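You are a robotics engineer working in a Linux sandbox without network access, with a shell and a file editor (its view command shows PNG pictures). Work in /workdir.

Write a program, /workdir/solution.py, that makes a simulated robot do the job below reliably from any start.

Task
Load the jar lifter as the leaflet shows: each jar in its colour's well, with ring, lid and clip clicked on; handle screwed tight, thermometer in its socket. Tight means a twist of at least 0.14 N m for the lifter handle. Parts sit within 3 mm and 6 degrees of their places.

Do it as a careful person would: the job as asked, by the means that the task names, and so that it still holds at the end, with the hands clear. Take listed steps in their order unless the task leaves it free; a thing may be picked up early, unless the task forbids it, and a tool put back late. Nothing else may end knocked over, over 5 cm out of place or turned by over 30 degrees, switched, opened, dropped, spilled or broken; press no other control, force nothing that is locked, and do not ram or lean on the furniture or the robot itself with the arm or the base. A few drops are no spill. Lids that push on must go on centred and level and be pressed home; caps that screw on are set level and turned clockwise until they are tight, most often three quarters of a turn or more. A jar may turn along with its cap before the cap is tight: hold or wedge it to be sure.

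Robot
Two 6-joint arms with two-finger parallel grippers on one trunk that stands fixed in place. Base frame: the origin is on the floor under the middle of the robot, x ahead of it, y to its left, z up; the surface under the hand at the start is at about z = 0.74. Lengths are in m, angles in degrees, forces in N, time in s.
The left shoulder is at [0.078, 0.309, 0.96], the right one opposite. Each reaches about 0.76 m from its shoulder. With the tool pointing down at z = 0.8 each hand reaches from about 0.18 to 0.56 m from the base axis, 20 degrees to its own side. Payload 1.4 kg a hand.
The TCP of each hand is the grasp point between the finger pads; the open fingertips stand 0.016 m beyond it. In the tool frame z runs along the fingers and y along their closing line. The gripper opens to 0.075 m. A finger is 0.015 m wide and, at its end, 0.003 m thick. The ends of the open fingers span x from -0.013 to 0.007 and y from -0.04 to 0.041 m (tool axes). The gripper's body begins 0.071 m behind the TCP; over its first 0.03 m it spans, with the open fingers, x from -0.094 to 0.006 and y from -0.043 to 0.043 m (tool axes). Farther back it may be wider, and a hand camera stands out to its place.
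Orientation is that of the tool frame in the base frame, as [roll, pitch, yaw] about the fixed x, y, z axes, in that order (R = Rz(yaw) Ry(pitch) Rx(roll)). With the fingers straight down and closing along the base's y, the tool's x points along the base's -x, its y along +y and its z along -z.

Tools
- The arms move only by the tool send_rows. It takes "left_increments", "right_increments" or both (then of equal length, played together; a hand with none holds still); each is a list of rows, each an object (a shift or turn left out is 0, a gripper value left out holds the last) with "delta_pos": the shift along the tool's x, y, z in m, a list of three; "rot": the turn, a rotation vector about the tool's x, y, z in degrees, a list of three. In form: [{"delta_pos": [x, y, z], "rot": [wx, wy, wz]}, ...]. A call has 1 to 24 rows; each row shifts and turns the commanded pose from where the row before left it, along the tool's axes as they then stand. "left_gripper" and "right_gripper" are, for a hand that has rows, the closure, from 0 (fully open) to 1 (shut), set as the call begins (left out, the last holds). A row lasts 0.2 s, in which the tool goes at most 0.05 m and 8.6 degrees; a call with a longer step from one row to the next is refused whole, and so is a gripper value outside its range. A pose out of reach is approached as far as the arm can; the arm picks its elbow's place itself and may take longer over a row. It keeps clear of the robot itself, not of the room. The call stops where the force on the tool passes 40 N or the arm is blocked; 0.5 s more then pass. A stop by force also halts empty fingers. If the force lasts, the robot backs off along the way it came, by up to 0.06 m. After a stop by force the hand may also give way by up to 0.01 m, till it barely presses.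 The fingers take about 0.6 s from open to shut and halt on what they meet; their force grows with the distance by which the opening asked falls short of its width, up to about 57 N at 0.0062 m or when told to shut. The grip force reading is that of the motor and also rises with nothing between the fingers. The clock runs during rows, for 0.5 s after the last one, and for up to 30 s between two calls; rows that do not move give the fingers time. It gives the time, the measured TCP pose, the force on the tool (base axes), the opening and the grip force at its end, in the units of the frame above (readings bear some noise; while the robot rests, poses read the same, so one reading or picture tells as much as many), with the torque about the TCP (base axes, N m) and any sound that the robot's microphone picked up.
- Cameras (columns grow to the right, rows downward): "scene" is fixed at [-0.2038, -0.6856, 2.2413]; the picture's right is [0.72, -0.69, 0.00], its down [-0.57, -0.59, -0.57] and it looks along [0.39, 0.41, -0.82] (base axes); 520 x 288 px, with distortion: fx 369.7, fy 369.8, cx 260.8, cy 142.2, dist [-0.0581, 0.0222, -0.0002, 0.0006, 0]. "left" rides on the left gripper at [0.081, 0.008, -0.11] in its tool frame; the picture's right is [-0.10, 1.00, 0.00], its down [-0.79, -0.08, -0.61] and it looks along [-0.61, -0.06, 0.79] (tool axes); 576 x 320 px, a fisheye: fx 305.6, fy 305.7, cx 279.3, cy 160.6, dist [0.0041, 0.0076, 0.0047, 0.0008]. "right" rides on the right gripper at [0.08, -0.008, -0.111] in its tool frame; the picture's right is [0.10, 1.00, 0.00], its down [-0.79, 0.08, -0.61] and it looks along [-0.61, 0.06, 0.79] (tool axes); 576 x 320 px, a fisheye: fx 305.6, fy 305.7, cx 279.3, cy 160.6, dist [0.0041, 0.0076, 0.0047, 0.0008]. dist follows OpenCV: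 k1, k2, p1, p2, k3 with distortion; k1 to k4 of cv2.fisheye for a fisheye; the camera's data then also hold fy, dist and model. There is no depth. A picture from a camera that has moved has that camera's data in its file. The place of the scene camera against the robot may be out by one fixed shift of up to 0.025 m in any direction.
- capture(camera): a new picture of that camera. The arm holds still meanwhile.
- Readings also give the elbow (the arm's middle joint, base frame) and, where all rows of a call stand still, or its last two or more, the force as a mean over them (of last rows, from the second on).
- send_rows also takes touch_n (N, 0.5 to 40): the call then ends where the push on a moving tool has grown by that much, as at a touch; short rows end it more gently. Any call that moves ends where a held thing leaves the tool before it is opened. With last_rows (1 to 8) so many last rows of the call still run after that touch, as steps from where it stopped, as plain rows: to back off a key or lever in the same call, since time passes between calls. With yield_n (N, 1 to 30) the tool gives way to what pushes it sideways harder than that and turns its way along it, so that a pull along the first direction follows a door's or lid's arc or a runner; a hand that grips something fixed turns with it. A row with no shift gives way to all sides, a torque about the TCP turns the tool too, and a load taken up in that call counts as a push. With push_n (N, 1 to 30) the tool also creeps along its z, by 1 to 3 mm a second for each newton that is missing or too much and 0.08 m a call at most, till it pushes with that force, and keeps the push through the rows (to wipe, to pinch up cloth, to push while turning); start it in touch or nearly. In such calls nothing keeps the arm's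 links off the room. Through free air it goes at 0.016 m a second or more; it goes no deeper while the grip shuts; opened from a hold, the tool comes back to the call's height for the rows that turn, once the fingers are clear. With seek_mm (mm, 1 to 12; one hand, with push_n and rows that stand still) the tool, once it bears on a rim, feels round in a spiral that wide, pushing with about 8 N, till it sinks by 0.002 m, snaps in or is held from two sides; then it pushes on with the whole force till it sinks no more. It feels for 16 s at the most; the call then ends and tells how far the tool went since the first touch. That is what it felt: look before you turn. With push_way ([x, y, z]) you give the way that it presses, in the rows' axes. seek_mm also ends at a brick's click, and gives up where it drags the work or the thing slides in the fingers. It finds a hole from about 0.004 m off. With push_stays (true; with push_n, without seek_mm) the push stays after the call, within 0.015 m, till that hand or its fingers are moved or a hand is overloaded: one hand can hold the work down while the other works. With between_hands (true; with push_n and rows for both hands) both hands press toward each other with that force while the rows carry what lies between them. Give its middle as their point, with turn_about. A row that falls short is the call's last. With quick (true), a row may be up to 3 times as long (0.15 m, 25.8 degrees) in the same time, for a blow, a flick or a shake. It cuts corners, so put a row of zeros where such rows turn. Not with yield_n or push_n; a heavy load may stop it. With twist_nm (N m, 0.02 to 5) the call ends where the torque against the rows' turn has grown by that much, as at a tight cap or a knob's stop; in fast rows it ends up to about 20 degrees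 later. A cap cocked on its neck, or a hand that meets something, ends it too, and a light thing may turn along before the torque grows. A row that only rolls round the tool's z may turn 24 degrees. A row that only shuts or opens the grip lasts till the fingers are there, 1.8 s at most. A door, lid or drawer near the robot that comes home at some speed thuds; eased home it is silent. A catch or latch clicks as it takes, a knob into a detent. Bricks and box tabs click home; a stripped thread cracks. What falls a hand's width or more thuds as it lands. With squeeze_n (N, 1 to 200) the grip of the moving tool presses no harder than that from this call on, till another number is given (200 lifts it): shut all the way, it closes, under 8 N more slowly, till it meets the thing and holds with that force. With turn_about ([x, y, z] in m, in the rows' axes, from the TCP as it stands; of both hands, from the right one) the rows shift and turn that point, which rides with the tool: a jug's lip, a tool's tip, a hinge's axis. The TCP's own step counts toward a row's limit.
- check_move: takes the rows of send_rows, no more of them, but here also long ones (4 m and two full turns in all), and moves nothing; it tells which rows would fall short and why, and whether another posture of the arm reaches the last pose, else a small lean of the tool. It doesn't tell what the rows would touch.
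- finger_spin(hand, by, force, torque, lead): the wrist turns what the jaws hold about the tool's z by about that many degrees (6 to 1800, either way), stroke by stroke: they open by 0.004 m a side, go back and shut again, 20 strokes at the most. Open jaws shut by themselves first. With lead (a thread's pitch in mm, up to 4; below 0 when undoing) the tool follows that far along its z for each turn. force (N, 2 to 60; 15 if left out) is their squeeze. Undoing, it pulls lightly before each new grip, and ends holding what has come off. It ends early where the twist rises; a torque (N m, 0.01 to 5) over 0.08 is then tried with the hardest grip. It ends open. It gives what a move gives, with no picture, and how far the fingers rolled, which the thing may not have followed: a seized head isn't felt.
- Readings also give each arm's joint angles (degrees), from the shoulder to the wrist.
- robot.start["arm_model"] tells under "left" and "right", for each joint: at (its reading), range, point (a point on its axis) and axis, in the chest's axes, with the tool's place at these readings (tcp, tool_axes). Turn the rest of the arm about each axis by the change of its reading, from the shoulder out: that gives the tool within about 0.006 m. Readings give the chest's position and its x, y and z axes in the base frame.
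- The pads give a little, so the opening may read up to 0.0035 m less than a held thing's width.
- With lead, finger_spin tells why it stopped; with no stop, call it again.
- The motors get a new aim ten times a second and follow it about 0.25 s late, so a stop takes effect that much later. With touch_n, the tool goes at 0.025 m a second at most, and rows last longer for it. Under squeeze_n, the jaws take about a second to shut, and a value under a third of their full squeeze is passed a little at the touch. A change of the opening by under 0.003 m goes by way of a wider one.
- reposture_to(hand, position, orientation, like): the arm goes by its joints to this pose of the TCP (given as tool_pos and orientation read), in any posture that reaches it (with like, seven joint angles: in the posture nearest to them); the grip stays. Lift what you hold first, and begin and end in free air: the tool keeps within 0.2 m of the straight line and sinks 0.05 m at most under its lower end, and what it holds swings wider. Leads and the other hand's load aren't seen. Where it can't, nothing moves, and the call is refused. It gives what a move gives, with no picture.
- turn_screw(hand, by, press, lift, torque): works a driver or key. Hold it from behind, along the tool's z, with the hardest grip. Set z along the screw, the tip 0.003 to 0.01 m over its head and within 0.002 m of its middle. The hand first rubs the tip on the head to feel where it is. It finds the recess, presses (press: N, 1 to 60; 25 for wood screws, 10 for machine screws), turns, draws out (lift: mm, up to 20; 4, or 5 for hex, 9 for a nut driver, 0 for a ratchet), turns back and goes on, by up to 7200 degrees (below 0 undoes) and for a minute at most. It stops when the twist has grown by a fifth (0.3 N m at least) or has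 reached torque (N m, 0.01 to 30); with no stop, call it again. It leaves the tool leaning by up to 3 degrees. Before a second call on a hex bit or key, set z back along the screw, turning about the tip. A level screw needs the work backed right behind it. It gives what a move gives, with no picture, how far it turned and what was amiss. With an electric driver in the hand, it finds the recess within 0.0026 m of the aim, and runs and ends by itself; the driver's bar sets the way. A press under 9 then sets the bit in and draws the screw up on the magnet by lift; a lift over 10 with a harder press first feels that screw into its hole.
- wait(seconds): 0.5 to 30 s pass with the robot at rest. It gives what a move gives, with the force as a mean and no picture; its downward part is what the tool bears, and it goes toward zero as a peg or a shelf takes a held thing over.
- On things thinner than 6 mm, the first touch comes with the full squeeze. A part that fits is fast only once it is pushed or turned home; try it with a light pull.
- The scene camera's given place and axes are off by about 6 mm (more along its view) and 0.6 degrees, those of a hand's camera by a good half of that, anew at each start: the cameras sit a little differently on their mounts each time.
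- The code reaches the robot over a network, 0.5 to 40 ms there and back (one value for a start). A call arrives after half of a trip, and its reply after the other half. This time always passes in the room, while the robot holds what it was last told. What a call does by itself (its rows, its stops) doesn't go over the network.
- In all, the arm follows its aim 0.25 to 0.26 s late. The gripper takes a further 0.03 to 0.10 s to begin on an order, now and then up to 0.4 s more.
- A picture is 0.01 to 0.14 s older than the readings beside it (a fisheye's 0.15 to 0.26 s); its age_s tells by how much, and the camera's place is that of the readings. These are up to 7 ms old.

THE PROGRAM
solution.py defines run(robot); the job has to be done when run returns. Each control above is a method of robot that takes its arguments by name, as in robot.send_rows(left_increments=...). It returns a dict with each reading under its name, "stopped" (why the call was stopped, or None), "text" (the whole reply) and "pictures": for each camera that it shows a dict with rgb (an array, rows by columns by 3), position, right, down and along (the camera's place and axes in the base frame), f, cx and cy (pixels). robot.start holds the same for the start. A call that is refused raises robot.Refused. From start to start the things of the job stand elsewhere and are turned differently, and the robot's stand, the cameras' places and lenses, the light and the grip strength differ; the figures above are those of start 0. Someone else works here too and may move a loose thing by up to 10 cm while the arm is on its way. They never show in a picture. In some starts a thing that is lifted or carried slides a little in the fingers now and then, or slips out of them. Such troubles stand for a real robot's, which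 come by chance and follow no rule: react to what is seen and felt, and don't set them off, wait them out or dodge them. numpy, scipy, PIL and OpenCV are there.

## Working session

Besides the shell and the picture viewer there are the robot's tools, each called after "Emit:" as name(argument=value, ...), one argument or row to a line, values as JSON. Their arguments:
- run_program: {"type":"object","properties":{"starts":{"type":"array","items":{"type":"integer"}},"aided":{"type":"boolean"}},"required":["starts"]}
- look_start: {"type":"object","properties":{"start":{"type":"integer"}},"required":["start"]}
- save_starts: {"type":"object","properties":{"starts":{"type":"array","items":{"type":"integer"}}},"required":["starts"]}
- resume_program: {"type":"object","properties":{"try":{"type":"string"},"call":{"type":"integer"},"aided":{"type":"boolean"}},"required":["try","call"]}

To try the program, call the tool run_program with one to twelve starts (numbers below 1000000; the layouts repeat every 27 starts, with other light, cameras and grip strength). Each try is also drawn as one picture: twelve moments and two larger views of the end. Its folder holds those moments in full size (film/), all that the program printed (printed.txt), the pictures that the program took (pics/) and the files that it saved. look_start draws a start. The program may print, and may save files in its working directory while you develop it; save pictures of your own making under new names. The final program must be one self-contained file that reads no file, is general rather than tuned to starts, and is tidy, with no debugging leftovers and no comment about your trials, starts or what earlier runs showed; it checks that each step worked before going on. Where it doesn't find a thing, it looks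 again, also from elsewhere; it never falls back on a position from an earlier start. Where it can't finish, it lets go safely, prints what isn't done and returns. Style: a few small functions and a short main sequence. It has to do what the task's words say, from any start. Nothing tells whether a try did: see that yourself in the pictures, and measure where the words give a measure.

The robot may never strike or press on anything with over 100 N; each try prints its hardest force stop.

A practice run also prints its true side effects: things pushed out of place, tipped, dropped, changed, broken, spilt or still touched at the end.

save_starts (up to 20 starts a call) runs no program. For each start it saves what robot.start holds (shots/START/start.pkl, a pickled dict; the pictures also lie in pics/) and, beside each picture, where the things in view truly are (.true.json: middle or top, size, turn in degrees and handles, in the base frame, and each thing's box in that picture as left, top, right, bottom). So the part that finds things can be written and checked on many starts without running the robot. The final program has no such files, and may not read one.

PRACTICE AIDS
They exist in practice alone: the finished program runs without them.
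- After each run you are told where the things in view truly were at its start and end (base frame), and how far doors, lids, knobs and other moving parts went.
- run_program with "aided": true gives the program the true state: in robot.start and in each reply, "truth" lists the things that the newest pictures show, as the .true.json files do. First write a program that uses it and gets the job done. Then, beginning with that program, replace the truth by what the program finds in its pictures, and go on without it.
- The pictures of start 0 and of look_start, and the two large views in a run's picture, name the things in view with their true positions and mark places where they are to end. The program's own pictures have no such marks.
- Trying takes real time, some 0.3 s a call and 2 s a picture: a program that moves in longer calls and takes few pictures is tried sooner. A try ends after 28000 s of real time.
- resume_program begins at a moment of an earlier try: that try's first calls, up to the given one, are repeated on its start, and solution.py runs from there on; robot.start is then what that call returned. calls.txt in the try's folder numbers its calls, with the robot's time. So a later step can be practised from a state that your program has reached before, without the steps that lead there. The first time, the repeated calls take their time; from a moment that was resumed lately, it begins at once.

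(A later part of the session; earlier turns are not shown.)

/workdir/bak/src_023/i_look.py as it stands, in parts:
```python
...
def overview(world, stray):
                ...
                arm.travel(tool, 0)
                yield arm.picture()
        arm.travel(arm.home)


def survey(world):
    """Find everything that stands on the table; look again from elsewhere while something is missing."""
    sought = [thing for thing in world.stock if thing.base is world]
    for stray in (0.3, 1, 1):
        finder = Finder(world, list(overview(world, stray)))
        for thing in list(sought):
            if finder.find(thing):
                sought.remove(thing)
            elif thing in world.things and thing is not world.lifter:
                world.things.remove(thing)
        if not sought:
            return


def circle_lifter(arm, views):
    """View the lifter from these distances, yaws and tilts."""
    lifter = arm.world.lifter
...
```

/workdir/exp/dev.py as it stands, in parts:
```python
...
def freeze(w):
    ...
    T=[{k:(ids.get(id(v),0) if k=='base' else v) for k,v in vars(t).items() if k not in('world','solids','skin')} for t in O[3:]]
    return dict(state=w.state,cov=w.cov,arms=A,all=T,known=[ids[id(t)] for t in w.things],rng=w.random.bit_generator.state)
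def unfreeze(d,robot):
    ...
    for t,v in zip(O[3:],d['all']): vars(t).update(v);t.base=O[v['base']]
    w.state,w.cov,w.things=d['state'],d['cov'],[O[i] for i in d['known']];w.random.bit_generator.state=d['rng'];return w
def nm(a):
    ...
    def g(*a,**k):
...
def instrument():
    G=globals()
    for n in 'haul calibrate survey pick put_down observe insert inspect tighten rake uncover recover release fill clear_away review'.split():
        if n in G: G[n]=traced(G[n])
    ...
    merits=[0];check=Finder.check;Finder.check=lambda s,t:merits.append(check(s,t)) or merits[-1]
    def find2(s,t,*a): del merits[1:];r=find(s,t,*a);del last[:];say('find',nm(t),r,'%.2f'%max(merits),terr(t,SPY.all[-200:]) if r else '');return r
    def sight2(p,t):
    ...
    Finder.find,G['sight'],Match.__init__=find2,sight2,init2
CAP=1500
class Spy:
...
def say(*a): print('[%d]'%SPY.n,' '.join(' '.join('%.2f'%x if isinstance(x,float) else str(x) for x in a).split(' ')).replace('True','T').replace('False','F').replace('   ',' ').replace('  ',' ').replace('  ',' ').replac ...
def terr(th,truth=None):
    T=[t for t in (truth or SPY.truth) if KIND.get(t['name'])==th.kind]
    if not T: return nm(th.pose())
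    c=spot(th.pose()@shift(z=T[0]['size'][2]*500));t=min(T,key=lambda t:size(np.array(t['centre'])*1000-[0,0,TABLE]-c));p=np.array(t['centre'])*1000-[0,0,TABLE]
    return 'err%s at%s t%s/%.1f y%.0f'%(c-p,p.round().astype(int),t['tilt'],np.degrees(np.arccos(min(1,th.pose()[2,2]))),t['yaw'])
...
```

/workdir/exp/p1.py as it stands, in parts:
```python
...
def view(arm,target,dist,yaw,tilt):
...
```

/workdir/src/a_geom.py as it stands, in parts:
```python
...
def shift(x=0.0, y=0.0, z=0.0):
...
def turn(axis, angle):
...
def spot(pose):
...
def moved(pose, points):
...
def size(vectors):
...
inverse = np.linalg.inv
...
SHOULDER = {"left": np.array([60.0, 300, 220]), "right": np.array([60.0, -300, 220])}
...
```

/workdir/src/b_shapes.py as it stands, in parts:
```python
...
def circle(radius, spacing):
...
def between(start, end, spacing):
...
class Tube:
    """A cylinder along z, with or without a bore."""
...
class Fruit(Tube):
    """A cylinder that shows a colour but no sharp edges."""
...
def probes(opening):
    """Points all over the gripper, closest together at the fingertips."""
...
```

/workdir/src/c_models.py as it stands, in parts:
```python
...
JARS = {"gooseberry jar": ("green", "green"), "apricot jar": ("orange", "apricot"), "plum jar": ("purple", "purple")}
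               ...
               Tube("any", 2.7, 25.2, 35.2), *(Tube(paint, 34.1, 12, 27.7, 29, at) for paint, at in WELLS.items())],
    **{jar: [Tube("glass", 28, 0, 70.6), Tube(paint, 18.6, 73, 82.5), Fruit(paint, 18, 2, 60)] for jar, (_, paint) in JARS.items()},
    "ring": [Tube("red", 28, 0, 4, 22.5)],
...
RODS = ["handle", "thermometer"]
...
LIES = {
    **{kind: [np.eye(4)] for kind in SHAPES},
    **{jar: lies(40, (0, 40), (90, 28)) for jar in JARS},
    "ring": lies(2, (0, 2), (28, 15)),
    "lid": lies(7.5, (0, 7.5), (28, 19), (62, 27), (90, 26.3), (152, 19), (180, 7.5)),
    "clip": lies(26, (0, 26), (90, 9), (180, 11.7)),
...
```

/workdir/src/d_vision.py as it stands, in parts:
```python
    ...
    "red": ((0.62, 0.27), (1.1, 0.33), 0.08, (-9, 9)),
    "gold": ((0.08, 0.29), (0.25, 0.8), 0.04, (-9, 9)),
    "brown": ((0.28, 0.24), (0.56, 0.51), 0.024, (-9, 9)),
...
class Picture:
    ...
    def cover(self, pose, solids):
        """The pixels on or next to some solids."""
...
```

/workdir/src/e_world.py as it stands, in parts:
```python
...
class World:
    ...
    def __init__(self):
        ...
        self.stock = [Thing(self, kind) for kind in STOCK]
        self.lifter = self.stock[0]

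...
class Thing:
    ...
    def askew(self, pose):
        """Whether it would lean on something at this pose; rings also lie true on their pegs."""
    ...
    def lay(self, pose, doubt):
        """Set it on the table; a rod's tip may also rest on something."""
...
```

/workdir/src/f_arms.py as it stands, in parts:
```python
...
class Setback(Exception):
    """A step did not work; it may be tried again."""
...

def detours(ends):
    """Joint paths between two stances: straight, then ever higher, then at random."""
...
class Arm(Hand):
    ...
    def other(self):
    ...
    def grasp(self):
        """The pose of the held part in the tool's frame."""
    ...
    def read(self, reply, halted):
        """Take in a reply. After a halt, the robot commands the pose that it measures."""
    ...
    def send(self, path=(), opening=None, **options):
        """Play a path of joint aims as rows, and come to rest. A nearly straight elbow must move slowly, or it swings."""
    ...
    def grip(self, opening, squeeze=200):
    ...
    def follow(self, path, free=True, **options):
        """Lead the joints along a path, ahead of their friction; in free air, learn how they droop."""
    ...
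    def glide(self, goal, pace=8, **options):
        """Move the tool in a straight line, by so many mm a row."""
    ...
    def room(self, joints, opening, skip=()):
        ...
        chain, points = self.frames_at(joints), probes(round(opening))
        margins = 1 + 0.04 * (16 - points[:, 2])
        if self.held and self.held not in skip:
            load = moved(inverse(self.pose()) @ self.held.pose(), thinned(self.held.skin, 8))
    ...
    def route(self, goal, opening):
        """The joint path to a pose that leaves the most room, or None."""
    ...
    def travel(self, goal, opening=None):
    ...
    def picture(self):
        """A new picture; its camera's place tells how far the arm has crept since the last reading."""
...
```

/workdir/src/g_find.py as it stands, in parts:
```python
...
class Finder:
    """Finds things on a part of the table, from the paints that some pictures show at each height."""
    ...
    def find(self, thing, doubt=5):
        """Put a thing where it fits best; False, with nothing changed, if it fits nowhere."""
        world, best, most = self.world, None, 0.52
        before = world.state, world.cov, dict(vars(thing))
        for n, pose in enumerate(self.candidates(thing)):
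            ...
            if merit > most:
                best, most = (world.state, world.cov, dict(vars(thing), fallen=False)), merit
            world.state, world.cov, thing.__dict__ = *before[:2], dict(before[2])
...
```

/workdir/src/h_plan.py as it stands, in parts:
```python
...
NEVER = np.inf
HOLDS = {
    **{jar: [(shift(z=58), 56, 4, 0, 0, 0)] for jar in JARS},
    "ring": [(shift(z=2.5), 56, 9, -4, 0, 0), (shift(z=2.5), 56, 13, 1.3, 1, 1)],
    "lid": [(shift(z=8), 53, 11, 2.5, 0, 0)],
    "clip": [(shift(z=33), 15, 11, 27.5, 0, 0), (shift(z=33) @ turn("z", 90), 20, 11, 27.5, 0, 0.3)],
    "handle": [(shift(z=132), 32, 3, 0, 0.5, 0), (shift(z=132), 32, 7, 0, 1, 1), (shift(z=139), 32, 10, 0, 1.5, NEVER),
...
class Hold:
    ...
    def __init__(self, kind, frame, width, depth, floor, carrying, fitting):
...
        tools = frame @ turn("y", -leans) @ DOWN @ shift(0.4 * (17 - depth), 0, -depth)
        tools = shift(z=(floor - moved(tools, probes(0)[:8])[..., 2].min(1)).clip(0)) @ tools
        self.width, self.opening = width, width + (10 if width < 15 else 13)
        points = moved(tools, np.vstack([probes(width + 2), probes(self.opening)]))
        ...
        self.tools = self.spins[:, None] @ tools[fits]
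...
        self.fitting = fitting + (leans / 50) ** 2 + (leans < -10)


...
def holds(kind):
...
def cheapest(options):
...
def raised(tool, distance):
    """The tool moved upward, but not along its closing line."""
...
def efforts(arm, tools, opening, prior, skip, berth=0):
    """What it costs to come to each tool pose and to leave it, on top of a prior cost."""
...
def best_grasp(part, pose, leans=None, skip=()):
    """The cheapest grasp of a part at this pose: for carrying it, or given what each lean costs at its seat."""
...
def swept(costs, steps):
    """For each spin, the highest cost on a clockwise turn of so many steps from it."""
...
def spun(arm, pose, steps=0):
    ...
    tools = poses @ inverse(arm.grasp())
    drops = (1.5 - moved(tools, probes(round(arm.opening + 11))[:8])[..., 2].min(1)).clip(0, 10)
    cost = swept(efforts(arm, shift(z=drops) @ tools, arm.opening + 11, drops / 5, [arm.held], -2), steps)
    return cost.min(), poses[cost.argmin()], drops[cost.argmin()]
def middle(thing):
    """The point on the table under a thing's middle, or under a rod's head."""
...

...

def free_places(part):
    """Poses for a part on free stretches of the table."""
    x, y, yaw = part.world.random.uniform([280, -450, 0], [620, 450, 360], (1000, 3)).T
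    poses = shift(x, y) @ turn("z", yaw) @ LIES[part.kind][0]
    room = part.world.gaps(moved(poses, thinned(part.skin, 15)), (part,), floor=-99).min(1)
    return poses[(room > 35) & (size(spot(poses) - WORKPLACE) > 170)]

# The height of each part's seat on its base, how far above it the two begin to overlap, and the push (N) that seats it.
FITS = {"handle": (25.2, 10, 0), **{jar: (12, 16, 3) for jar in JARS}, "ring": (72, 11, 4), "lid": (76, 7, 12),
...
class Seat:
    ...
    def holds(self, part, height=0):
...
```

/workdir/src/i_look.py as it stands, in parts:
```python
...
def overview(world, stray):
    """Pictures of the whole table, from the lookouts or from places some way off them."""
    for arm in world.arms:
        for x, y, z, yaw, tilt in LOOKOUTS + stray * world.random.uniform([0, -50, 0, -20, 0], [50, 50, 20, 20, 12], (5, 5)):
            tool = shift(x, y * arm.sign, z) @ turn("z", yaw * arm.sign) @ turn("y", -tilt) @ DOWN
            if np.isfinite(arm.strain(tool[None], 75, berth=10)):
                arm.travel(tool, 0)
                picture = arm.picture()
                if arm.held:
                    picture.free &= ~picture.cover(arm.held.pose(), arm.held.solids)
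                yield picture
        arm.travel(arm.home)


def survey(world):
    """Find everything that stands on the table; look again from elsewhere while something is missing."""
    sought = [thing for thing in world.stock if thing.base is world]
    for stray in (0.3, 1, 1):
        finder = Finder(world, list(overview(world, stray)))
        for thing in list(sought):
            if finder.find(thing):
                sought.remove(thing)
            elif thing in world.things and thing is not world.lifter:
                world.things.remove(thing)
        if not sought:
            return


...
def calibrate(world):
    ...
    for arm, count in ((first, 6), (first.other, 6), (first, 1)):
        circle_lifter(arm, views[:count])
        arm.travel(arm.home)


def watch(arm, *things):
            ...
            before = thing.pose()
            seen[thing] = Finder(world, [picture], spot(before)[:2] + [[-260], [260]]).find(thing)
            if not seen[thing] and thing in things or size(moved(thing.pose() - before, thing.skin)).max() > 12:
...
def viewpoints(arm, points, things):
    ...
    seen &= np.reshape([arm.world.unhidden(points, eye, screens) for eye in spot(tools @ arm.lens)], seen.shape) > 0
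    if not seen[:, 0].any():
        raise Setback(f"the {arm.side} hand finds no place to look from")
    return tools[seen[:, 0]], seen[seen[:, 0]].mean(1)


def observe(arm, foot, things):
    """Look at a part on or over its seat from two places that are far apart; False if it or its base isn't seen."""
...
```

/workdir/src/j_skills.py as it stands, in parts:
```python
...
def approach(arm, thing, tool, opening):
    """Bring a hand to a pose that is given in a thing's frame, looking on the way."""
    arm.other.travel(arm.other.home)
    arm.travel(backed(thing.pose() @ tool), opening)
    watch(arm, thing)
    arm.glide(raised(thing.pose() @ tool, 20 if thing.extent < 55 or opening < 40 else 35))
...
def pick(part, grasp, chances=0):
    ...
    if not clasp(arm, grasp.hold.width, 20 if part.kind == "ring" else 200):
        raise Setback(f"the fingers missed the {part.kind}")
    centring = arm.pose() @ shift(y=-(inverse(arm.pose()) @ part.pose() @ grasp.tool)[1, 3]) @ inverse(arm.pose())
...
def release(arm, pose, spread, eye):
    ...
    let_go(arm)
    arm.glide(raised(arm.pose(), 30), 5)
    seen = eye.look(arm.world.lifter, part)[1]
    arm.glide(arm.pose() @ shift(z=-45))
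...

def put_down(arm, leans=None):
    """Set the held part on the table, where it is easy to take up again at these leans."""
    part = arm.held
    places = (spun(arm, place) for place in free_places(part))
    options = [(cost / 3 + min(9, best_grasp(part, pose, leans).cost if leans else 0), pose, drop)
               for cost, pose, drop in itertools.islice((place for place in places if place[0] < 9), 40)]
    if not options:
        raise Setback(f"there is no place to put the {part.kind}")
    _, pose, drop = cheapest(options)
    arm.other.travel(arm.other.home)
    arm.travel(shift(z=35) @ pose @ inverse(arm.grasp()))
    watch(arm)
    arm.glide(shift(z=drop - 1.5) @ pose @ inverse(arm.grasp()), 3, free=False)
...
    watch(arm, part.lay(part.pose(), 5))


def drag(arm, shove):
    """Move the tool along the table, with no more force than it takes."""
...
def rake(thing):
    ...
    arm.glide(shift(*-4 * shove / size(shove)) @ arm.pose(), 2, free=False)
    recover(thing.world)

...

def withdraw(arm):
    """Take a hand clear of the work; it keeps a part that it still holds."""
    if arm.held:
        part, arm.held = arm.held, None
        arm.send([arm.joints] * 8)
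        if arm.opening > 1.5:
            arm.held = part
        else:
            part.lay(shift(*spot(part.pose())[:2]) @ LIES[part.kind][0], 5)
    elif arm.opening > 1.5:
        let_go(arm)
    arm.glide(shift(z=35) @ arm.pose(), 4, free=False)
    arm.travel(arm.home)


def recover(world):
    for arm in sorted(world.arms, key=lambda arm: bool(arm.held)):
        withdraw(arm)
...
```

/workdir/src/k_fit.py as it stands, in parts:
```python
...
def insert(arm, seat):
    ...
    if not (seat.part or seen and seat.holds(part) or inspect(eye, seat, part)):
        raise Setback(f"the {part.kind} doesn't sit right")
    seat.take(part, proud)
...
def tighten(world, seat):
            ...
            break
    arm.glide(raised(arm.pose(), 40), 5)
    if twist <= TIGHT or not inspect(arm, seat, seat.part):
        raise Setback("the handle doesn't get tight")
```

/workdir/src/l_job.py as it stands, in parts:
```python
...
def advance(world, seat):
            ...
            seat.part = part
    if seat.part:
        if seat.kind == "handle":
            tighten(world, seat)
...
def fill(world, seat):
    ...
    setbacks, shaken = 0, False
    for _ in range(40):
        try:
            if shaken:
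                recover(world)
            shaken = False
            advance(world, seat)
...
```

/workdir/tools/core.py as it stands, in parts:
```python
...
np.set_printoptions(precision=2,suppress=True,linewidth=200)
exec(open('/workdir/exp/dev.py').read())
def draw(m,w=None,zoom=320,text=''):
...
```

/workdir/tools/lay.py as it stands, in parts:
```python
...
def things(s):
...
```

```bash
cd /workdir && cat > /tmp/e6.py <<'E'
exec(open('/workdir/tools/sub.py').read())
sub('c','''    **{jar: [Tube("glass", 28, 0, 70.6), Tube(paint, 18.6, 73, 82.5), Fruit(paint, 18, 2, 60)] for jar, (_, paint) in JARS.items()},''',
'''    **{jar: [Tube("glass", 28, 0, 70.6), Tube("any", 18.6, 73, 82.5), Fruit(paint, 18.6, 82.5, 82.5), Fruit(paint, 18, 2, 60)]
       for jar, (_, paint) in JARS.items()},''')
sub('d','"gold": ((0.08, 0.29), (0.25, 0.8), 0.04,','"gold": ((0.1, 0.32), (0.32, 0.8), 0.065,')
sub('h','''    "lid": [(shift(z=8), 53, 11, 2.5, 0, 0)],
    "clip": [(shift(z=33), 15, 11, 27.5, 0, 0), (shift(z=33) @ turn("z", 90), 20, 11, 27.5, 0, 0.3)],''',
'''    "lid": [(shift(z=8), 53, 11, 2.5, 0, 0), (shift(z=4), 53, 11, -9, 1, NEVER)],
    "clip": [(shift(z=33), 15, 11, 27.5, 0, 0), (shift(z=33) @ turn("z", 90), 20, 11, 27.5, 0, 0.3),
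             (shift(z=17) @ turn("z", 90), 63, 11, 0, 1, NEVER)],''')
sub('h','''        leans = np.arange(-140, 141, 7.0) if kind in RODS else np.arange(-10, 61, 5.0)
''','''        leans = np.arange(-140, 141, 7.0) if kind in RODS else np.r_[-180:-60:10, -60:60:5, 60:180:10]
''')
sub('h','width + (10 if width < 15 else 13)','min(75, width + (10 if width < 15 else 13))')
sub('h','''        self.carrying = carrying + (leans / (400 if kind in RODS else 40)) ** 2
        self.fitting = fitting + (leans / 50) ** 2 + (leans < -10)
''','''        self.carrying = carrying + ((leans / 400) ** 2 if kind in RODS else np.hypot(1, leans / 25) - 1)
        self.fitting = np.where(abs(leans) < (99 if kind in RODS else 61), fitting + (leans / 50) ** 2 + (leans < -10), NEVER)
''')
sub('h','''    drops = (1.5 - moved(tools, probes(round(arm.opening + 11))[:8])[..., 2].min(1)).clip(0, 10)
    cost = swept(efforts(arm, shift(z=drops) @ tools, arm.opening + 11, drops / 5, [arm.held], -2), steps)''',
'''    points = probes(round(arm.opening + 11))
    drops = (margin(points) - moved(tools, points)[..., 2]).max(1).clip(0, 65 if arm.held.askew(pose) else 8)
    cost = swept(efforts(arm, shift(z=drops) @ tools, arm.opening + 11, drops / 5, [arm.held], -2), steps)''')
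sub('f','''        margins = 1 + 0.04 * (16 - points[:, 2])
''','''        margins = margin(points)
''')
sub('f','''def detours(ends):''','''def margin(points):
    """The clearance that points on the gripper need; it grows from the fingertips back."""
    return 1 + 0.04 * (16 - points[:, 2])


def detours(ends):''')
sub('h','''def free_places(part):''','''def free_places(part, lie):''')
sub('h','''turn("z", yaw) @ LIES[part.kind][0]
    room''','''turn("z", yaw) @ lie
    room''')
sub('h','''    return spot(thing.pose() @ inverse(LIES[thing.kind][0])) * [1, 1, 0]''',
'''    mark = spot(inverse(LIES[thing.kind][0])) if thing.kind in RODS else [0, 0, thing.skin[:, 2].mean()]
    return spot(thing.pose() @ shift(*mark)) * [1, 1, 0]''')
s=open('/workdir/src/j_skills.py').read()
a=s.index('def put_down');b=s.index('def drag')
s=s[:a]+'''def put_down(arm, leans=None):
    """Set the held part on the table, as nearly upright as it can, where it is easy to take up again."""
    part = arm.held
    _, pose, drop = best_place(arm, leans)
    arm.other.travel(arm.other.home)
    arm.travel(shift(z=drop + 35) @ pose @ inverse(arm.grasp()))
    watch(arm)
    arm.glide(shift(z=drop - 1) @ pose @ inverse(arm.grasp()), 3, free=False)
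    release(arm, shift(*spot(part.pose() - pose)[:2]) @ pose, [3, 3, 0.1, 0.1, 0.1, 0.1], arm)
    if part.askew(pose):
        part.fallen = arm.world.stale = True
    else:
        watch(arm, part.lay(part.pose(), 5))


'''+s[b:]
a=s.index('def withdraw')
s=s[:a]+'''def withdraw(arm):
    """Take a hand clear of the work; it keeps a part that it still holds."""
    if arm.held:
        part, arm.held = arm.held, None
        arm.send([arm.joints] * 8)
        if arm.opening > 1.5:
            arm.held = part
        else:
            part.lay(shift(*middle(part)) @ LIES[part.kind][0], 5).fallen = True
    elif arm.opening > 1.5:
        let_go(arm)
    arm.glide(shift(z=35) @ arm.pose(), 4, free=False)
    if not arm.held:
        arm.travel(arm.home)


'''
s=s.replace('''    arm.glide(raised(arm.pose(), 30), 5)
    recover(lifter.world)''','''    arm.glide(raised(arm.pose(), 40), 5)
    lifter.world.stale = True''').replace('''    recover(thing.world)''','''    withdraw(arm)
    thing.world.stale = True''')
s=s.replace('''        raise Setback(f"the fingers missed the {part.kind}")''','''        part.fallen = True
        raise Setback(f"the fingers missed the {part.kind}")''')
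open('/workdir/src/j_skills.py','w').write(s)
sub('h','''# The height of each part's seat''','''def best_place(arm, leans):
    """Where to set the held part down: the cost, the pose and the drop; leans are those at which it can be fitted."""
    part, options = arm.held, []
    for rank, lie in enumerate(LIES[part.kind]):
        places = (spun(arm, place) for place in free_places(part, lie)[:150])
        for cost, pose, drop in itertools.islice((place for place in places if place[0] < NEVER), 40):
            onward = best_grasp(part, pose, leans).cost if leans else 0
            if rank and onward > 3:
                onward = 3 + best_grasp(part, pose).cost / 2
            options.append((cost / 3 + min(9, onward), pose, drop))
        if options and cheapest(options)[2] < 10 + 55 * (rank > 1):
            break
    if not options:
        raise Setback(f"there is no place to put the {part.kind}")
    return cheapest(options)


# The height of each part's seat''')
sub('e','''        self.lifter = self.stock[0]''','''        self.lifter, self.stale = self.stock[0], True''')
sub('i','''    for arm in world.arms:
        for x, y, z, yaw, tilt in''','''    for arm in world.arms:
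        arm.other.travel(arm.other.home)
        for x, y, z, yaw, tilt in''')
sub('i','''                picture = arm.picture()
                if arm.held:
                    picture.free &= ~picture.cover(arm.held.pose(), arm.held.solids)
                yield picture
        arm.travel(arm.home)
''','''                yield arm.picture()


def surroundings(thing, reach):
    return middle(thing)[:2] + [[-reach], [reach]]


def rummage(thing, finder):
    """Find a thing that may have fallen: roughly at first, then from close by."""
    world, pictures = thing.world, []
    found = thing in world.things and Finder(world, finder.pictures, surroundings(thing, 200)).find(thing) or finder.find(thing)
    if thing not in world.things:
        return False
    for arm in world.arms:
        if size(middle(thing) - SHOULDER[arm.side]) < 720:
            arm.other.travel(arm.other.home)
            pictures += [arm.picture() for _ in vantages(arm, middle(thing) + [0, 0, thing.pose()[2, 3] + 15], [thing])]
    thing.fallen = True
    return Finder(world, pictures, surroundings(thing, 110)).find(thing) or found
''')
sub('i','''    sought = [thing for thing in world.stock if thing.base is world]
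''','''    sought = sorted((thing for thing in world.stock if thing.base is world), key=lambda thing: thing.fallen)
''')
sub('i','''            if finder.find(thing):
                sought.remove(thing)
            elif thing in world.things and thing is not world.lifter:
                world.things.remove(thing)
        if not sought:
            return
''','''            if rummage(thing, finder) if thing.fallen else finder.find(thing):
                sought.remove(thing)
            thing.fallen = thing in sought and thing.kind in HOLDS and (thing in world.things or stray == 1)
        if not sought:
            break
    world.things[:] = [thing for thing in world.things if thing not in sought or thing.kind not in HOLDS]
    world.stale = False
''')
sub('g','dict(vars(thing), fallen=False)','dict(vars(thing))')
sub('i','''    for arm in world.arms:
        arm.travel(arm.home)
    found =''','''    found =''')
sub('i','''        circle_lifter(arm, views[:count])
        arm.travel(arm.home)
''','''        arm.other.travel(arm.other.home)
        circle_lifter(arm, views[:count])
''')
sub('i','spot(before)[:2] + [[-260], [260]]','surroundings(thing, 260)')
sub('i','''    if not seen[:, 0].any():
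        raise Setback(f"the {arm.side} hand finds no place to look from")
''','')
s=open('/workdir/src/i_look.py').read()
a=s.index('def observe')
s=s[:a]+'''def vantages(arm, foot, things):
    """Take a hand to two places, far apart, from which it sees a point and what stands over it."""
    tools, shares = viewpoints(arm, foot + np.vstack([between([0, 0, 0], [0, 0, 100], 10), 50 * circle(1, 1) - [0, 0, 8]]), things)
    rays = spot(tools @ arm.lens) - foot
    squares = size(rays)[:, None, None] ** 2
    worth = (np.eye(3) * squares - rays[:, None] * rays[..., None]) * (300 * shares[:, None, None] / squares) ** 2
    doubt = np.trace(inverse(worth[:, None] + worth + np.eye(3) / 100)[..., :2, :2], 0, 2, 3)
    ranking = doubt.min(1, initial=np.inf).argsort()
    for _ in range(2):
        for chosen in itertools.islice((n for n in ranking[:30] if arm.route(tools[n], 0) is not None), 1):
            arm.travel(tools[chosen])
            yield
            ranking = doubt[chosen].argsort()


def observe(arm, foot, things):
    """Look at a part on or over its seat from two sides; False if it or its base isn't seen."""
    seen = [arm.look(*things) for _ in vantages(arm, foot, things)]
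    return any(any(view[:-1]) for view in seen) and any(view[-1] for view in seen)
'''
open('/workdir/src/i_look.py','w').write(s)
sub('l','''    if seat.part:
        if seat.kind == "handle":''','''    if world.stale and not arm:
        survey(world)
    elif seat.part:
        if seat.kind == "handle":''')
sub('l','''            if shaken:
                recover(world)
''','''            for arm in world.arms * shaken:
                withdraw(arm)
''')
sub('l','''    for _ in range(40):''','''    for _ in range(60):''')
sub('k','''        raise Setback(f"the {part.kind} doesn't sit right")''','''        raise Setback(f"the {part.kind} doesn't sit right")''')
E
python3 /tmp/e6.py; tail -5 src/j_skills.py | cat -A | tail -4; head -4 src/k_fit.py | cut -c1-30; cat tools/mock2.py | head -70
```

```text
    if not arm.held:$
        arm.travel(arm.home)$
$
$


# ----------------------------

# logic test: layout known, vision always agrees, fingers stop on the part. mock2.py N
import os,sys;sys.path.insert(0,'/workdir/tools')
from mock import *
def build(n,d):
    m=Mock(n);os.system('rm -rf '+d);os.makedirs(d);os.chdir(d);g={};exec(compile(open(os.environ.get('SOL','/workdir/solution.py')).read(),os.environ.get('SOL','/workdir/solution.py'),'exec'),g)
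    lay=pickle.load(open('/workdir/view/lay%d.pkl'%n,'rb'))
    def survey(w):
        if w.lifter in w.things: return
        for k,P in lay:
            t=next(t for t in w.stock if t.kind==k and t not in w.things);w.things.append(t.lay(P,1))
    g.update(calibrate=lambda w:None,survey=survey,sight=lambda p,t:True,freeze=lambda w:{})
    ins=g['instrument']
    def instrument():
        ins();g['sight']=lambda p,t:True;ct=g['catch_thread'];g['catch_thread']=lambda *a:ct(*a) or True;g['Seat'].holds=lambda s,p:True;g['Arm'].look=lambda s,*t:[True]*len(t);g['watch']=lambda *a:True;rk=g['rake'];ch=g['cheapest'];L=[];g['cheapest']=lambda o:L.append(ch(o)) or L[-1];g['rake']=lambda t:(rk(t),t.lay(g['shift'](*L[-1][2]*.9)@t.pose(),1))
    g['instrument']=instrument;rows=m.send_rows;m.width={}
    def send_rows(**kw):
        r=rows(**kw);w=g['SPY'].w;r['heard']='snap';r['left_torque']=r['right_torque']=[0,0,.3]
        for a in w.arms:
            if kw.get(a.side+'_gripper')==1:
                y=np.arange(-37,37,.5)
                for z in (3,8,12,15):
                    p=g['moved'](a.pose(),np.c_[0*y-2,y,0*y+z]);r[a.side+'_opening']=max(r[a.side+'_opening'],*[(t.gap(g['moved'](np.linalg.inv(t.pose()),p))<0).sum()/2000 for t in w.things if t.kind in g['HOLDS']])
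        return r
    m.send_rows=send_rows;return m,g
if __name__=='__main__':
    m,g=build(int(sys.argv[1]),'/tmp/mock'+sys.argv[1]);g['run'](m);print('mock',sys.argv[1],m.n,m.r['time'])
```

```bash
cd /workdir && cat > /tmp/e7.py <<'E'
exec(open('/workdir/tools/sub.py').read())
sub('h','''        if options and cheapest(options)[2] < 10 + 55 * (rank > 1):
            break
    if not options:
        raise Setback(f"there is no place to put the {part.kind}")
    return cheapest(options)
''','''        if options:
            return cheapest(options)
    raise Setback(f"there is no place to put the {part.kind}")
''')
sub('l','''            for arm in world.arms * shaken:
                withdraw(arm)
''','''            for arm in world.arms if shaken else ():
                withdraw(arm)
''')
s=open('/workdir/src/j_skills.py').read();open('/workdir/src/j_skills.py','w').write(s.rstrip('\n')+'\n')
s=open('/workdir/tools/mock2.py').read()
s=s.replace("        if w.lifter in w.things: return","        w.stale=False\n        if w.lifter in w.things: return").replace("if t.kind in g['HOLDS']]","if t.kind in g['STOCK']]")
open('/workdir/tools/mock2.py','w').write(s)
s=open('/workdir/exp/dev.py').read()
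s=s.replace("'haul calibrate","'rummage haul calibrate").replace("return dict(state=w.state,","return dict(stale=w.stale,state=w.state,").replace("w.random.bit_generator.state=d['rng'];","w.random.bit_generator.state=d['rng'];w.stale=d.get('stale',False);").replace("CAP=1500","CAP=1750")
s=s.replace("r=find(s,t,*a);del last[:];say('find',","r=find(s,t,*a);del last[:];say('FIND' if t.fallen else 'find',")
open('/workdir/exp/dev.py','w').write(s)
E
python3 /tmp/e7.py; cat > exp/inj.py <<'E'
# dev only: lets a carried part go now and then, to practise the recovery
def inject(p):
    trav=Arm.travel;R=[]
    def travel(a,goal,opening=None):
        if not R: R.append(np.random.default_rng(int(a.robot.start['pictures']['left']['rgb'].sum())))
        if a.held and R[0].random()<p and len(R)<4:
            path=a.route(goal,a.opening)
            if path is not None and len(path)>5:
                R.append(0);m=max(2,int(len(path)*R[0].uniform(.3,.9)));a.follow(path[1:m]);say('DROP',nm(a.held),a.held.pose()[:3,3])
                a.follow(path[m-1:],opening=min(75,a.opening+6));a.grip(0);return
        trav(a,goal,opening)
    Arm.travel=travel
inject(.09)
E
./mk exp/none.py; G='SETBACK|Error|cpu|haul|rake|File' H=8 tools/mk2.sh 1 2 4 5 10 22
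```

```text
== mock 1 540 1294.0999999999967
[0] > haul lifter [-217.5 5.6 0.0] (lid0 clip0)
[15] > haul lifter [-217.5 5.6 0.0] (clip0)
[30] > haul lifter [-217.5 5.6 0.0] ()
[282] SETBACK pick the fingers missed the ring
[540] cpu 62.17
== mock 2 503 1189.1999999999991
[0] > haul lifter [-123.0 -19.0 0.0] ()
[40] > rake block
[503] cpu 60.42
== mock 4 470 1206.899999999999
[0] > haul lifter [-86.9 -102.0 0.0] ()
[470] cpu 50.76
== mock 5 501 1227.3999999999992
[0] > haul lifter [-59.4 -64.6 0.0] ()
[30] > rake handle
[56] > rake handle
[501] cpu 76.05
== mock 10 475 1178.6000000000001
[0] > haul lifter [-55.8 -3.5 0.0] ()
[22] > rake block
[362] > haul lifter [-59.1 -12.9 0.0] ()
[362] SETBACK haul the lifter can't be gripped
[370] > haul lifter [-59.1 -12.9 0.0] ()
[370] SETBACK haul the lifter can't be gripped
[378] > haul lifter [-59.1 -12.9 0.0] ()
[378] SETBACK haul the lifter can't be gripped
== mock 22 465 1166.7999999999997
[0] > haul lifter [-124.9 -12.0 0.0] ()
[61] SETBACK insert the left arm finds no free way
[465] cpu 50.72
```

```bash
cd /workdir && cp -r src bak/src_029b && wc -l src/*.py && cat src/l_job.py
```

```text
  140 src/a_geom.py
  135 src/b_shapes.py
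   40 src/c_models.py
   88 src/d_vision.py
  259 src/e_world.py
  204 src/f_arms.py
   98 src/g_find.py
  230 src/h_plan.py
  129 src/i_look.py
  169 src/j_skills.py
  148 src/k_fit.py
   84 src/l_job.py
 1724 total


# -------------------------------------------------------------------------------------- the job


def advance(world, seat):
    """Take the next step toward filling a seat."""
    arm = next((arm for arm in world.arms if arm.held), None)
    way, blockers = best_haul(world.lifter)
    for part in world.loose([seat.kind]):
        if part.kind == "handle" and part.pose()[2, 2] > 0.9:  # only its stud keeps a handle upright
            seat.part = part
    if world.stale and not arm:
        survey(world)
    elif seat.part:
        if seat.kind == "handle":
            tighten(world, seat)
        seat.take(seat.part)
        seat.done = True
    elif arm and arm.chances:
        insert(arm, seat)
    elif arm:
        put_down(arm, leans_at(arm.held, seat.pose()) if arm.held.kind == seat.kind else None)
    elif way.any() and world.lifter.shoves < 4:
        haul(world.lifter, way, blockers)
    else:
        take_up(world, seat)


def fill(world, seat):
    """Work on a seat until it is done, starting afresh after each setback; False if it can't be done."""
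    setbacks, shaken = 0, False
    for _ in range(60):
        try:
            for arm in world.arms if shaken else ():
                withdraw(arm)
            shaken = False
            advance(world, seat)
        except Setback as setback:
            print("Setback:", setback)
            setbacks, shaken = setbacks + 1, True
        if seat.done or setbacks > 8:
            break
    return seat.done


def get_bearings(world):
    """Calibrate the arms and find the things, beginning anew if the lifter is moved meanwhile."""
    prior = world.state, world.cov, list(world.things)
    for _ in range(5):
        try:
            calibrate(world)
            survey(world)
            return True
        except Setback as setback:
            print("Setback:", setback)
            world.state, world.cov, world.things[:] = prior
    return False


def clear_away(world):
    """Set down what is still held, and take both hands away."""
    for arm in world.arms * 2:
        try:
            if arm.held:
                put_down(arm)
            withdraw(arm)
        except Setback as setback:
            print("Setback:", setback)


def run(robot):
    world = World()
    for side in SHOULDER:
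        Arm(robot, world, side)
    going = get_bearings(world)
    seats = seats_in_order(world)
    try:
        for seat in seats:
            going = going and fill(world, seat)
    finally:
        clear_away(world)
        undone = [f"{seat.kind} on the {seat.base.kind}" for seat in seats if not seat.done]
        print("Not done: " + ", ".join(undone) if undone else "The lifter is loaded.")
```

```bash
cd /workdir && cat src/j_skills.py
```

```text
# ------------------------------------------------------------------------------------- handling


def approach(arm, thing, tool, opening):
    """Bring a hand to a pose that is given in a thing's frame, looking on the way."""
    arm.other.travel(arm.other.home)
    arm.travel(backed(thing.pose() @ tool), opening)
    watch(arm, thing)
    arm.glide(raised(thing.pose() @ tool, 20 if thing.extent < 55 or opening < 40 else 35))
    watch(arm, thing)
    arm.glide(thing.pose() @ tool, 4)
    for n in range(3):
        twitched = arm.settle(thing.pose() @ tool, [1.3, 1.3, 0.8, 2, 2, 3], tries=4)
        if n and not twitched:
            break
        arm.look(thing)


def clasp(arm, width, squeeze):
    """Shut the fingers; False if they don't meet something of this width."""
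    arm.grip(0, squeeze)
    return abs(arm.opening + 1 - width) < 3.5


def pick(part, grasp, chances=0):
    """Take a part up; chances is how often the arm may try to fit it by this grasp."""
    arm = grasp.arm
    approach(arm, part, grasp.tool, grasp.hold.opening)
    if not clasp(arm, grasp.hold.width, 20 if part.kind == "ring" else 200):
        part.fallen = True
        raise Setback(f"the fingers missed the {part.kind}")
    centring = arm.pose() @ shift(y=-(inverse(arm.pose()) @ part.pose() @ grasp.tool)[1, 3]) @ inverse(arm.pose())
    arm.held, arm.chances = part.put(arm, centring @ part.pose(), [1.5, 0.4, 1.5, 1.5, 3, 1.5], arm.pose()), chances
    arm.glide(shift(z=45) @ arm.pose(), 5)
    watch(arm)


def let_go(arm):
    arm.send([arm.joints])
    arm.grip(min(75, arm.opening + 11))


def release(arm, pose, spread, eye):
    """Let go of the held part, which should then rest at this pose, and draw back; True if it is seen there."""
    part, arm.held = arm.held.put(arm.world, pose, spread), None
    let_go(arm)
    arm.glide(raised(arm.pose(), 30), 5)
    seen = eye.look(arm.world.lifter, part)[1]
    arm.glide(arm.pose() @ shift(z=-45))
    return eye.look(arm.world.lifter, part)[1] or seen


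def put_down(arm, leans=None):
    """Set the held part on the table, as nearly upright as it can, where it is easy to take up again."""
    part = arm.held
    _, pose, drop = best_place(arm, leans)
    arm.other.travel(arm.other.home)
    arm.travel(shift(z=drop + 35) @ pose @ inverse(arm.grasp()))
    watch(arm)
    arm.glide(shift(z=drop - 1) @ pose @ inverse(arm.grasp()), 3, free=False)
    release(arm, shift(*spot(part.pose() - pose)[:2]) @ pose, [3, 3, 0.1, 0.1, 0.1, 0.1], arm)
    if part.askew(pose):
        part.fallen = arm.world.stale = True
    else:
        watch(arm, part.lay(part.pose(), 5))


def drag(arm, shove):
    """Move the tool along the table, with no more force than it takes."""
    start, way, gone, force = arm.pose(), shove / size(shove), 0, 0
    while gone < size(shove) and force < 14:
        arm.follow([arm.joints_to(shift(*way * (gone + 5)) @ start) + arm.windup(force * way, spot(arm.pose()))], free=False)
        before, gone = gone, max(gone, spot(arm.pose() - start) @ way)
        force += gone < before + 2
    return gone * way


def haul(lifter, way, blockers):
    """Clear the lifter's way, or if it is clear, drag the lifter along it by its socket."""
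    if blockers:
        return lift_away(blockers[0])
    lifter.shoves += 1
    spins, leans = np.arange(0, 360, 6), np.arange(0, 55, 5)
    grips = shift(*SOCKET, 34) @ turn("z", spins)[:, None] @ turn("y", -leans) @ DOWN @ shift(3, 0, -7)
    start, end = lifter.pose() @ grips, shift(*way) @ lifter.pose() @ grips
    costs = {arm: efforts(arm, start, 33, (leans / 50) ** 2, []) + efforts(arm, end, 33, 0, [t for t in lifter.world.things if t.rides_on(lifter)])
             for arm in lifter.world.arms}
    cost, arm, grip = cheapest((cost.min(), arm, grips.reshape(-1, 4, 4)[cost.argmin()]) for arm, cost in costs.items())
    if cost == NEVER:
        raise Setback("the lifter can't be gripped")
    approach(arm, lifter, grip, 33)
    if not clasp(arm, 18, 200):
        raise Setback("the fingers missed the lifter")
    lifter.lay(shift(*drag(arm, way)) @ lifter.pose(), 10)
    let_go(arm)
    arm.glide(raised(arm.pose(), 40), 5)
    lifter.world.stale = True


def rake(thing):
    """Push a thing nearer with the fingertips, and see where it has got to."""
    thing.shoves += 1
    cost, tool, shove, arm = cheapest(best_shove(arm, thing) for arm in thing.world.arms)
    if cost > remoteness(thing, shove) + 40:
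        raise Setback(f"the {thing.kind} can't be drawn nearer")
    approach(arm, thing, inverse(thing.pose()) @ tool, 0)
    drag(arm, shove)
    arm.glide(shift(*-4 * shove / size(shove)) @ arm.pose(), 2, free=False)
    withdraw(arm)
    thing.world.stale = True


def lift_away(part):
    grasp = best_grasp(part, part.pose())
    return pick(part, grasp) if grasp.cost < NEVER else uncover(part)


def uncover(part):
    """Make room for a grasp: move the thing that is most in its way, or else draw the part nearer."""
    others = [thing for thing in part.world.loose(HOLDS) if thing is not part]
    if part.kind in RODS or part.shoves > 1:
        others += [block for block in part.world.loose(["block"]) if not block.shoves]
    grasp = best_grasp(part, part.pose(), skip=others)
    hand = moved(part.pose() @ grasp.tool, probes(grasp.hold.opening))
    others.sort(key=lambda thing: thing.gap(moved(inverse(thing.pose()), hand)).min())
    for other in burdens(part) + others[:3] * (grasp.cost < NEVER).item():
        if other.kind not in HOLDS:
            return rake(other)
        grasp = best_grasp(other, other.pose())
        if grasp.cost < NEVER:
            return pick(other, grasp)
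    rake(part)


def take_up(world, seat):
    """Take up a part for a seat: by a grasp that can fit it if there is a good one, or else to set it down better."""
    parts = world.loose([seat.kind])
    parts = [part for part in parts if size(spot(part.pose() - seat.pose())) < 40] or parts
    if not parts:
        raise Setback(f"no {seat.kind} is to be seen")
    leans = leans_at(parts[0], seat.pose())
    least = min(costs.min() for costs in leans.values())
    if least == NEVER:
        raise Setback(f"the seat for the {seat.kind} is out of reach")
    for prior, limit, chances in ((leans, least + 1.5 + seat.detours, 2), (None, NEVER, 0)):
        grasps = [(best_grasp(part, part.pose(), prior), part) for part in parts if not burdens(part)]
        for grasp, part in sorted(grasps, key=lambda pair: pair[0].cost):
            if grasp.cost < limit:
                seat.detours += not chances
                return pick(part, grasp, chances)
    uncover(min(parts, key=remoteness))


def withdraw(arm):
    """Take a hand clear of the work; it keeps a part that it still holds."""
    if arm.held:
        part, arm.held = arm.held, None
        arm.send([arm.joints] * 8)
        if arm.opening > 1.5:
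            arm.held = part
        else:
            part.lay(shift(*middle(part)) @ LIES[part.kind][0], 5).fallen = True
    elif arm.opening > 1.5:
        let_go(arm)
    arm.glide(shift(z=35) @ arm.pose(), 4, free=False)
    if not arm.held:
        arm.travel(arm.home)
```

```bash
cd /workdir && cat src/k_fit.py
```

```text
# -------------------------------------------------------------------------------------- fitting

TIGHT = 0.2  # N m as read; this leaves room for the joints' friction


def aim(arm, seat, look):
    """Bring the held part to where a dip of the shoulder takes it onto its seat."""
    for _ in range(3):
        look()
        if seat.height(arm.held) < seat.entry + 1:
            arm.glide(shift(z=seat.entry + 6 - seat.height(arm.held)) @ arm.pose(), 2)
            look()
        hover = arm.frames_at(arm.dipped(arm.joints_to(seat.tool(arm, seat.entry)), -4))[6]
        aside, spin = 1.5 if seat.kind in RODS else 0.7, 3 if seat.kind == "clip" else 15
        if not arm.settle(hover, [aside, aside, 2.5, 1.8, 1.8, spin], arm.grasp(), 4):
            return


def rub(arm, seat, force):
    """Slide the held part round in a spiral, so lightly that it drops into its seat in passing."""
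    radii = np.linspace(1, 5 if seat.kind in RODS else 3, 44)
    spiral = shift(*spot(turn("z", 42 * np.arange(44)) @ shift(radii)).T)
    path = arm.joints_to(spiral @ seat.tool(arm, min(seat.height(arm.held), seat.entry)))
    arm.follow(path + arm.windup([0, 0, -force], spot(arm.held.pose())), free=False)


def catch_thread(arm, seat, look):
    """Turn the handle on its stud; True if it then withstands a light pull."""
    start = seat.spin
    for turned in (20, 40, 60):
        seat.spin = start @ turn("z", -turned)
        arm.glide(seat.tool(arm, 2), 4, free=False)
    arm.glide(seat.tool(arm, seat.entry + 4), 1.5, free=False)
    seat.spin = start
    look()
    return seat.height(arm.held) < seat.entry - 1.5


def press_home(arm, seat, look):
    """Lower the held part and press on it; True if it is down, and if a clip has clicked."""
    arm.glide(seat.tool(arm, -3), 1.5, free=False)
    for force in np.linspace(0, seat.push, 2 + seat.push // 6)[1:]:
        if "snap" not in arm.heard:
            arm.press(force, spot(arm.held.pose()))
    if seat.kind == "clip":
        return "snap" in arm.heard
    return seat.miss(arm.held) < 5 and abs(seat.height(arm.held)) < (8.5 if seat.kind == "ring" else min(6, seat.entry / 2))


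def feel_in(arm, seat, things, eye):
    """Dip and rub the held part on its seat; True once it is in."""
    part, arm.heard = arm.held, ""
    finish = catch_thread if part.kind == "handle" else press_home

    def look():
        for hand in dict.fromkeys([arm, eye]):
            hand.look(*things)

    def entered():
        if eye is not arm:
            part.jolt(0.4)
            eye.look(*things)
        return seat.height(part) < seat.entry - 2.5 and seat.miss(part) < 5

    for force in (1, 0.6, 1.4, 0.8, 0.3):
        aim(arm, seat, look)
        if seat.miss(part) < 5:
            arm.follow(arm.dipped(arm.joints, np.linspace(2, seat.height(part) - seat.entry + 7, 6)), free=False)
            if (entered() or rub(arm, seat, force) or entered()) and finish(arm, seat, look):
                return True
            arm.glide(shift(z=seat.entry + 6 - seat.height(part)) @ arm.pose(), 2)
    return False


def inspect(arm, seat, part):
    """Look at a part from two sides; True if it sits in its place."""
    part.put(part.base, seat.pose(), [2, 2, 3, 4, 4, 0.01])
    things = [*dict.fromkeys([arm.world.lifter, seat.base, part])]
    return observe(arm, spot(seat.pose() @ shift(z=seat.entry)), things) and seat.holds(part)


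def insert(arm, seat):
    """Put the held part in its seat. The other hand watches a rod's foot, or a seat that the part hides."""
    part, arm.chances = arm.held, arm.chances - 1
    things = [*dict.fromkeys([arm.world.lifter, seat.base, part])]
    cost, pose, _ = spun(arm, seat.pose(), 10 * (part.kind == "handle"))
    if cost == NEVER:
        raise Setback(f"the {part.kind} can't be fitted as it is held")
    seat.spin = inverse(seat.pose()) @ pose
    arm.other.travel(arm.other.home)
    arm.travel(seat.tool(arm, seat.entry + 25))
    eye = arm if watch(arm, *things[:-1]) and part.kind not in RODS else arm.other
    arm.glide(seat.tool(arm, seat.entry + 7), 4)
    if eye is not arm and not observe(eye, spot(seat.pose() @ shift(z=seat.entry)), things):
        raise Setback(f"the {part.kind} isn't seen over its seat")
    if not feel_in(arm, seat, things, eye):
        raise Setback(f"the {part.kind} won't go into its seat")
    proud = 4.5 * (part.kind == "handle")
    seat.part = part if part.kind in ("handle", "clip") else None
    seen = release(arm, seat.pose() @ shift(z=proud), [1.5, 1.5, 2.5, 4, 4, 0.01], eye)
    if not (seat.part or seen and seat.holds(part) or inspect(eye, seat, part)):
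        raise Setback(f"the {part.kind} doesn't sit right")
    seat.take(part, proud)


def stroke(arm, seat, tool, span, squeeze):
    """Turn the handle clockwise, with a grip that slips before the lifter turns; tells the twist at the end."""
    handle, twists = seat.part, []
    arm.glide(seat.pose() @ tool, 10)
    watch(arm, seat.base, handle)
    arm.settle(handle.pose() @ tool, [1, 1, 2, 2, 2, 5], tries=3)
    if not clasp(arm, holds("handle")[0].width, squeeze):
        seat.part = None
        handle.put(arm.world, handle.pose(), 1)
        raise Setback("the fingers missed the handle")
    for turned in (span - 54, span - 36, span - 18, span):
        arm.glide(handle.pose() @ turn("z", -turned) @ tool, free=False)
        twists.append(arm.reply[arm.side + "_torque"][2])
    let_go(arm)
    seat.take(handle, max(0, seat.height(handle) - span / 400))
    return np.mean(twists)


def tighten(world, seat):
    """Screw the handle down, in the longest strokes that an arm makes with ease; grip harder while it slips."""
    hold, options, squeeze = holds("handle")[0], [], 20
    seat.take(seat.part, np.clip(seat.height(seat.part), 0, 4.5))
    for arm in world.arms:
        costs = efforts(arm, seat.pose() @ hold.tools, hold.opening, hold.fitting, [seat.part])
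        for steps in (21, 18, 15, 12):
            cost = swept(costs, steps)
            options.append((cost.min() + 20 / steps, arm, hold.tools.reshape(-1, 4, 4)[cost.argmin()], 6 * steps))
    cost, arm, tool, span = cheapest(options)
    if cost == NEVER:
        raise Setback("the handle is out of reach")
    arm.other.travel(arm.other.home)
    arm.travel(raised(seat.pose() @ tool, 40), hold.opening)
    watch(arm, world.lifter, seat.part)
    for _ in range(2700 // span):
        twist = stroke(arm, seat, tool, span, squeeze)
        squeeze += 2 * (twist > TIGHT / 2)
        if twist > TIGHT:
            break
    arm.glide(raised(arm.pose(), 40), 5)
    if twist <= TIGHT or not inspect(arm, seat, seat.part):
        raise Setback("the handle doesn't get tight")
```

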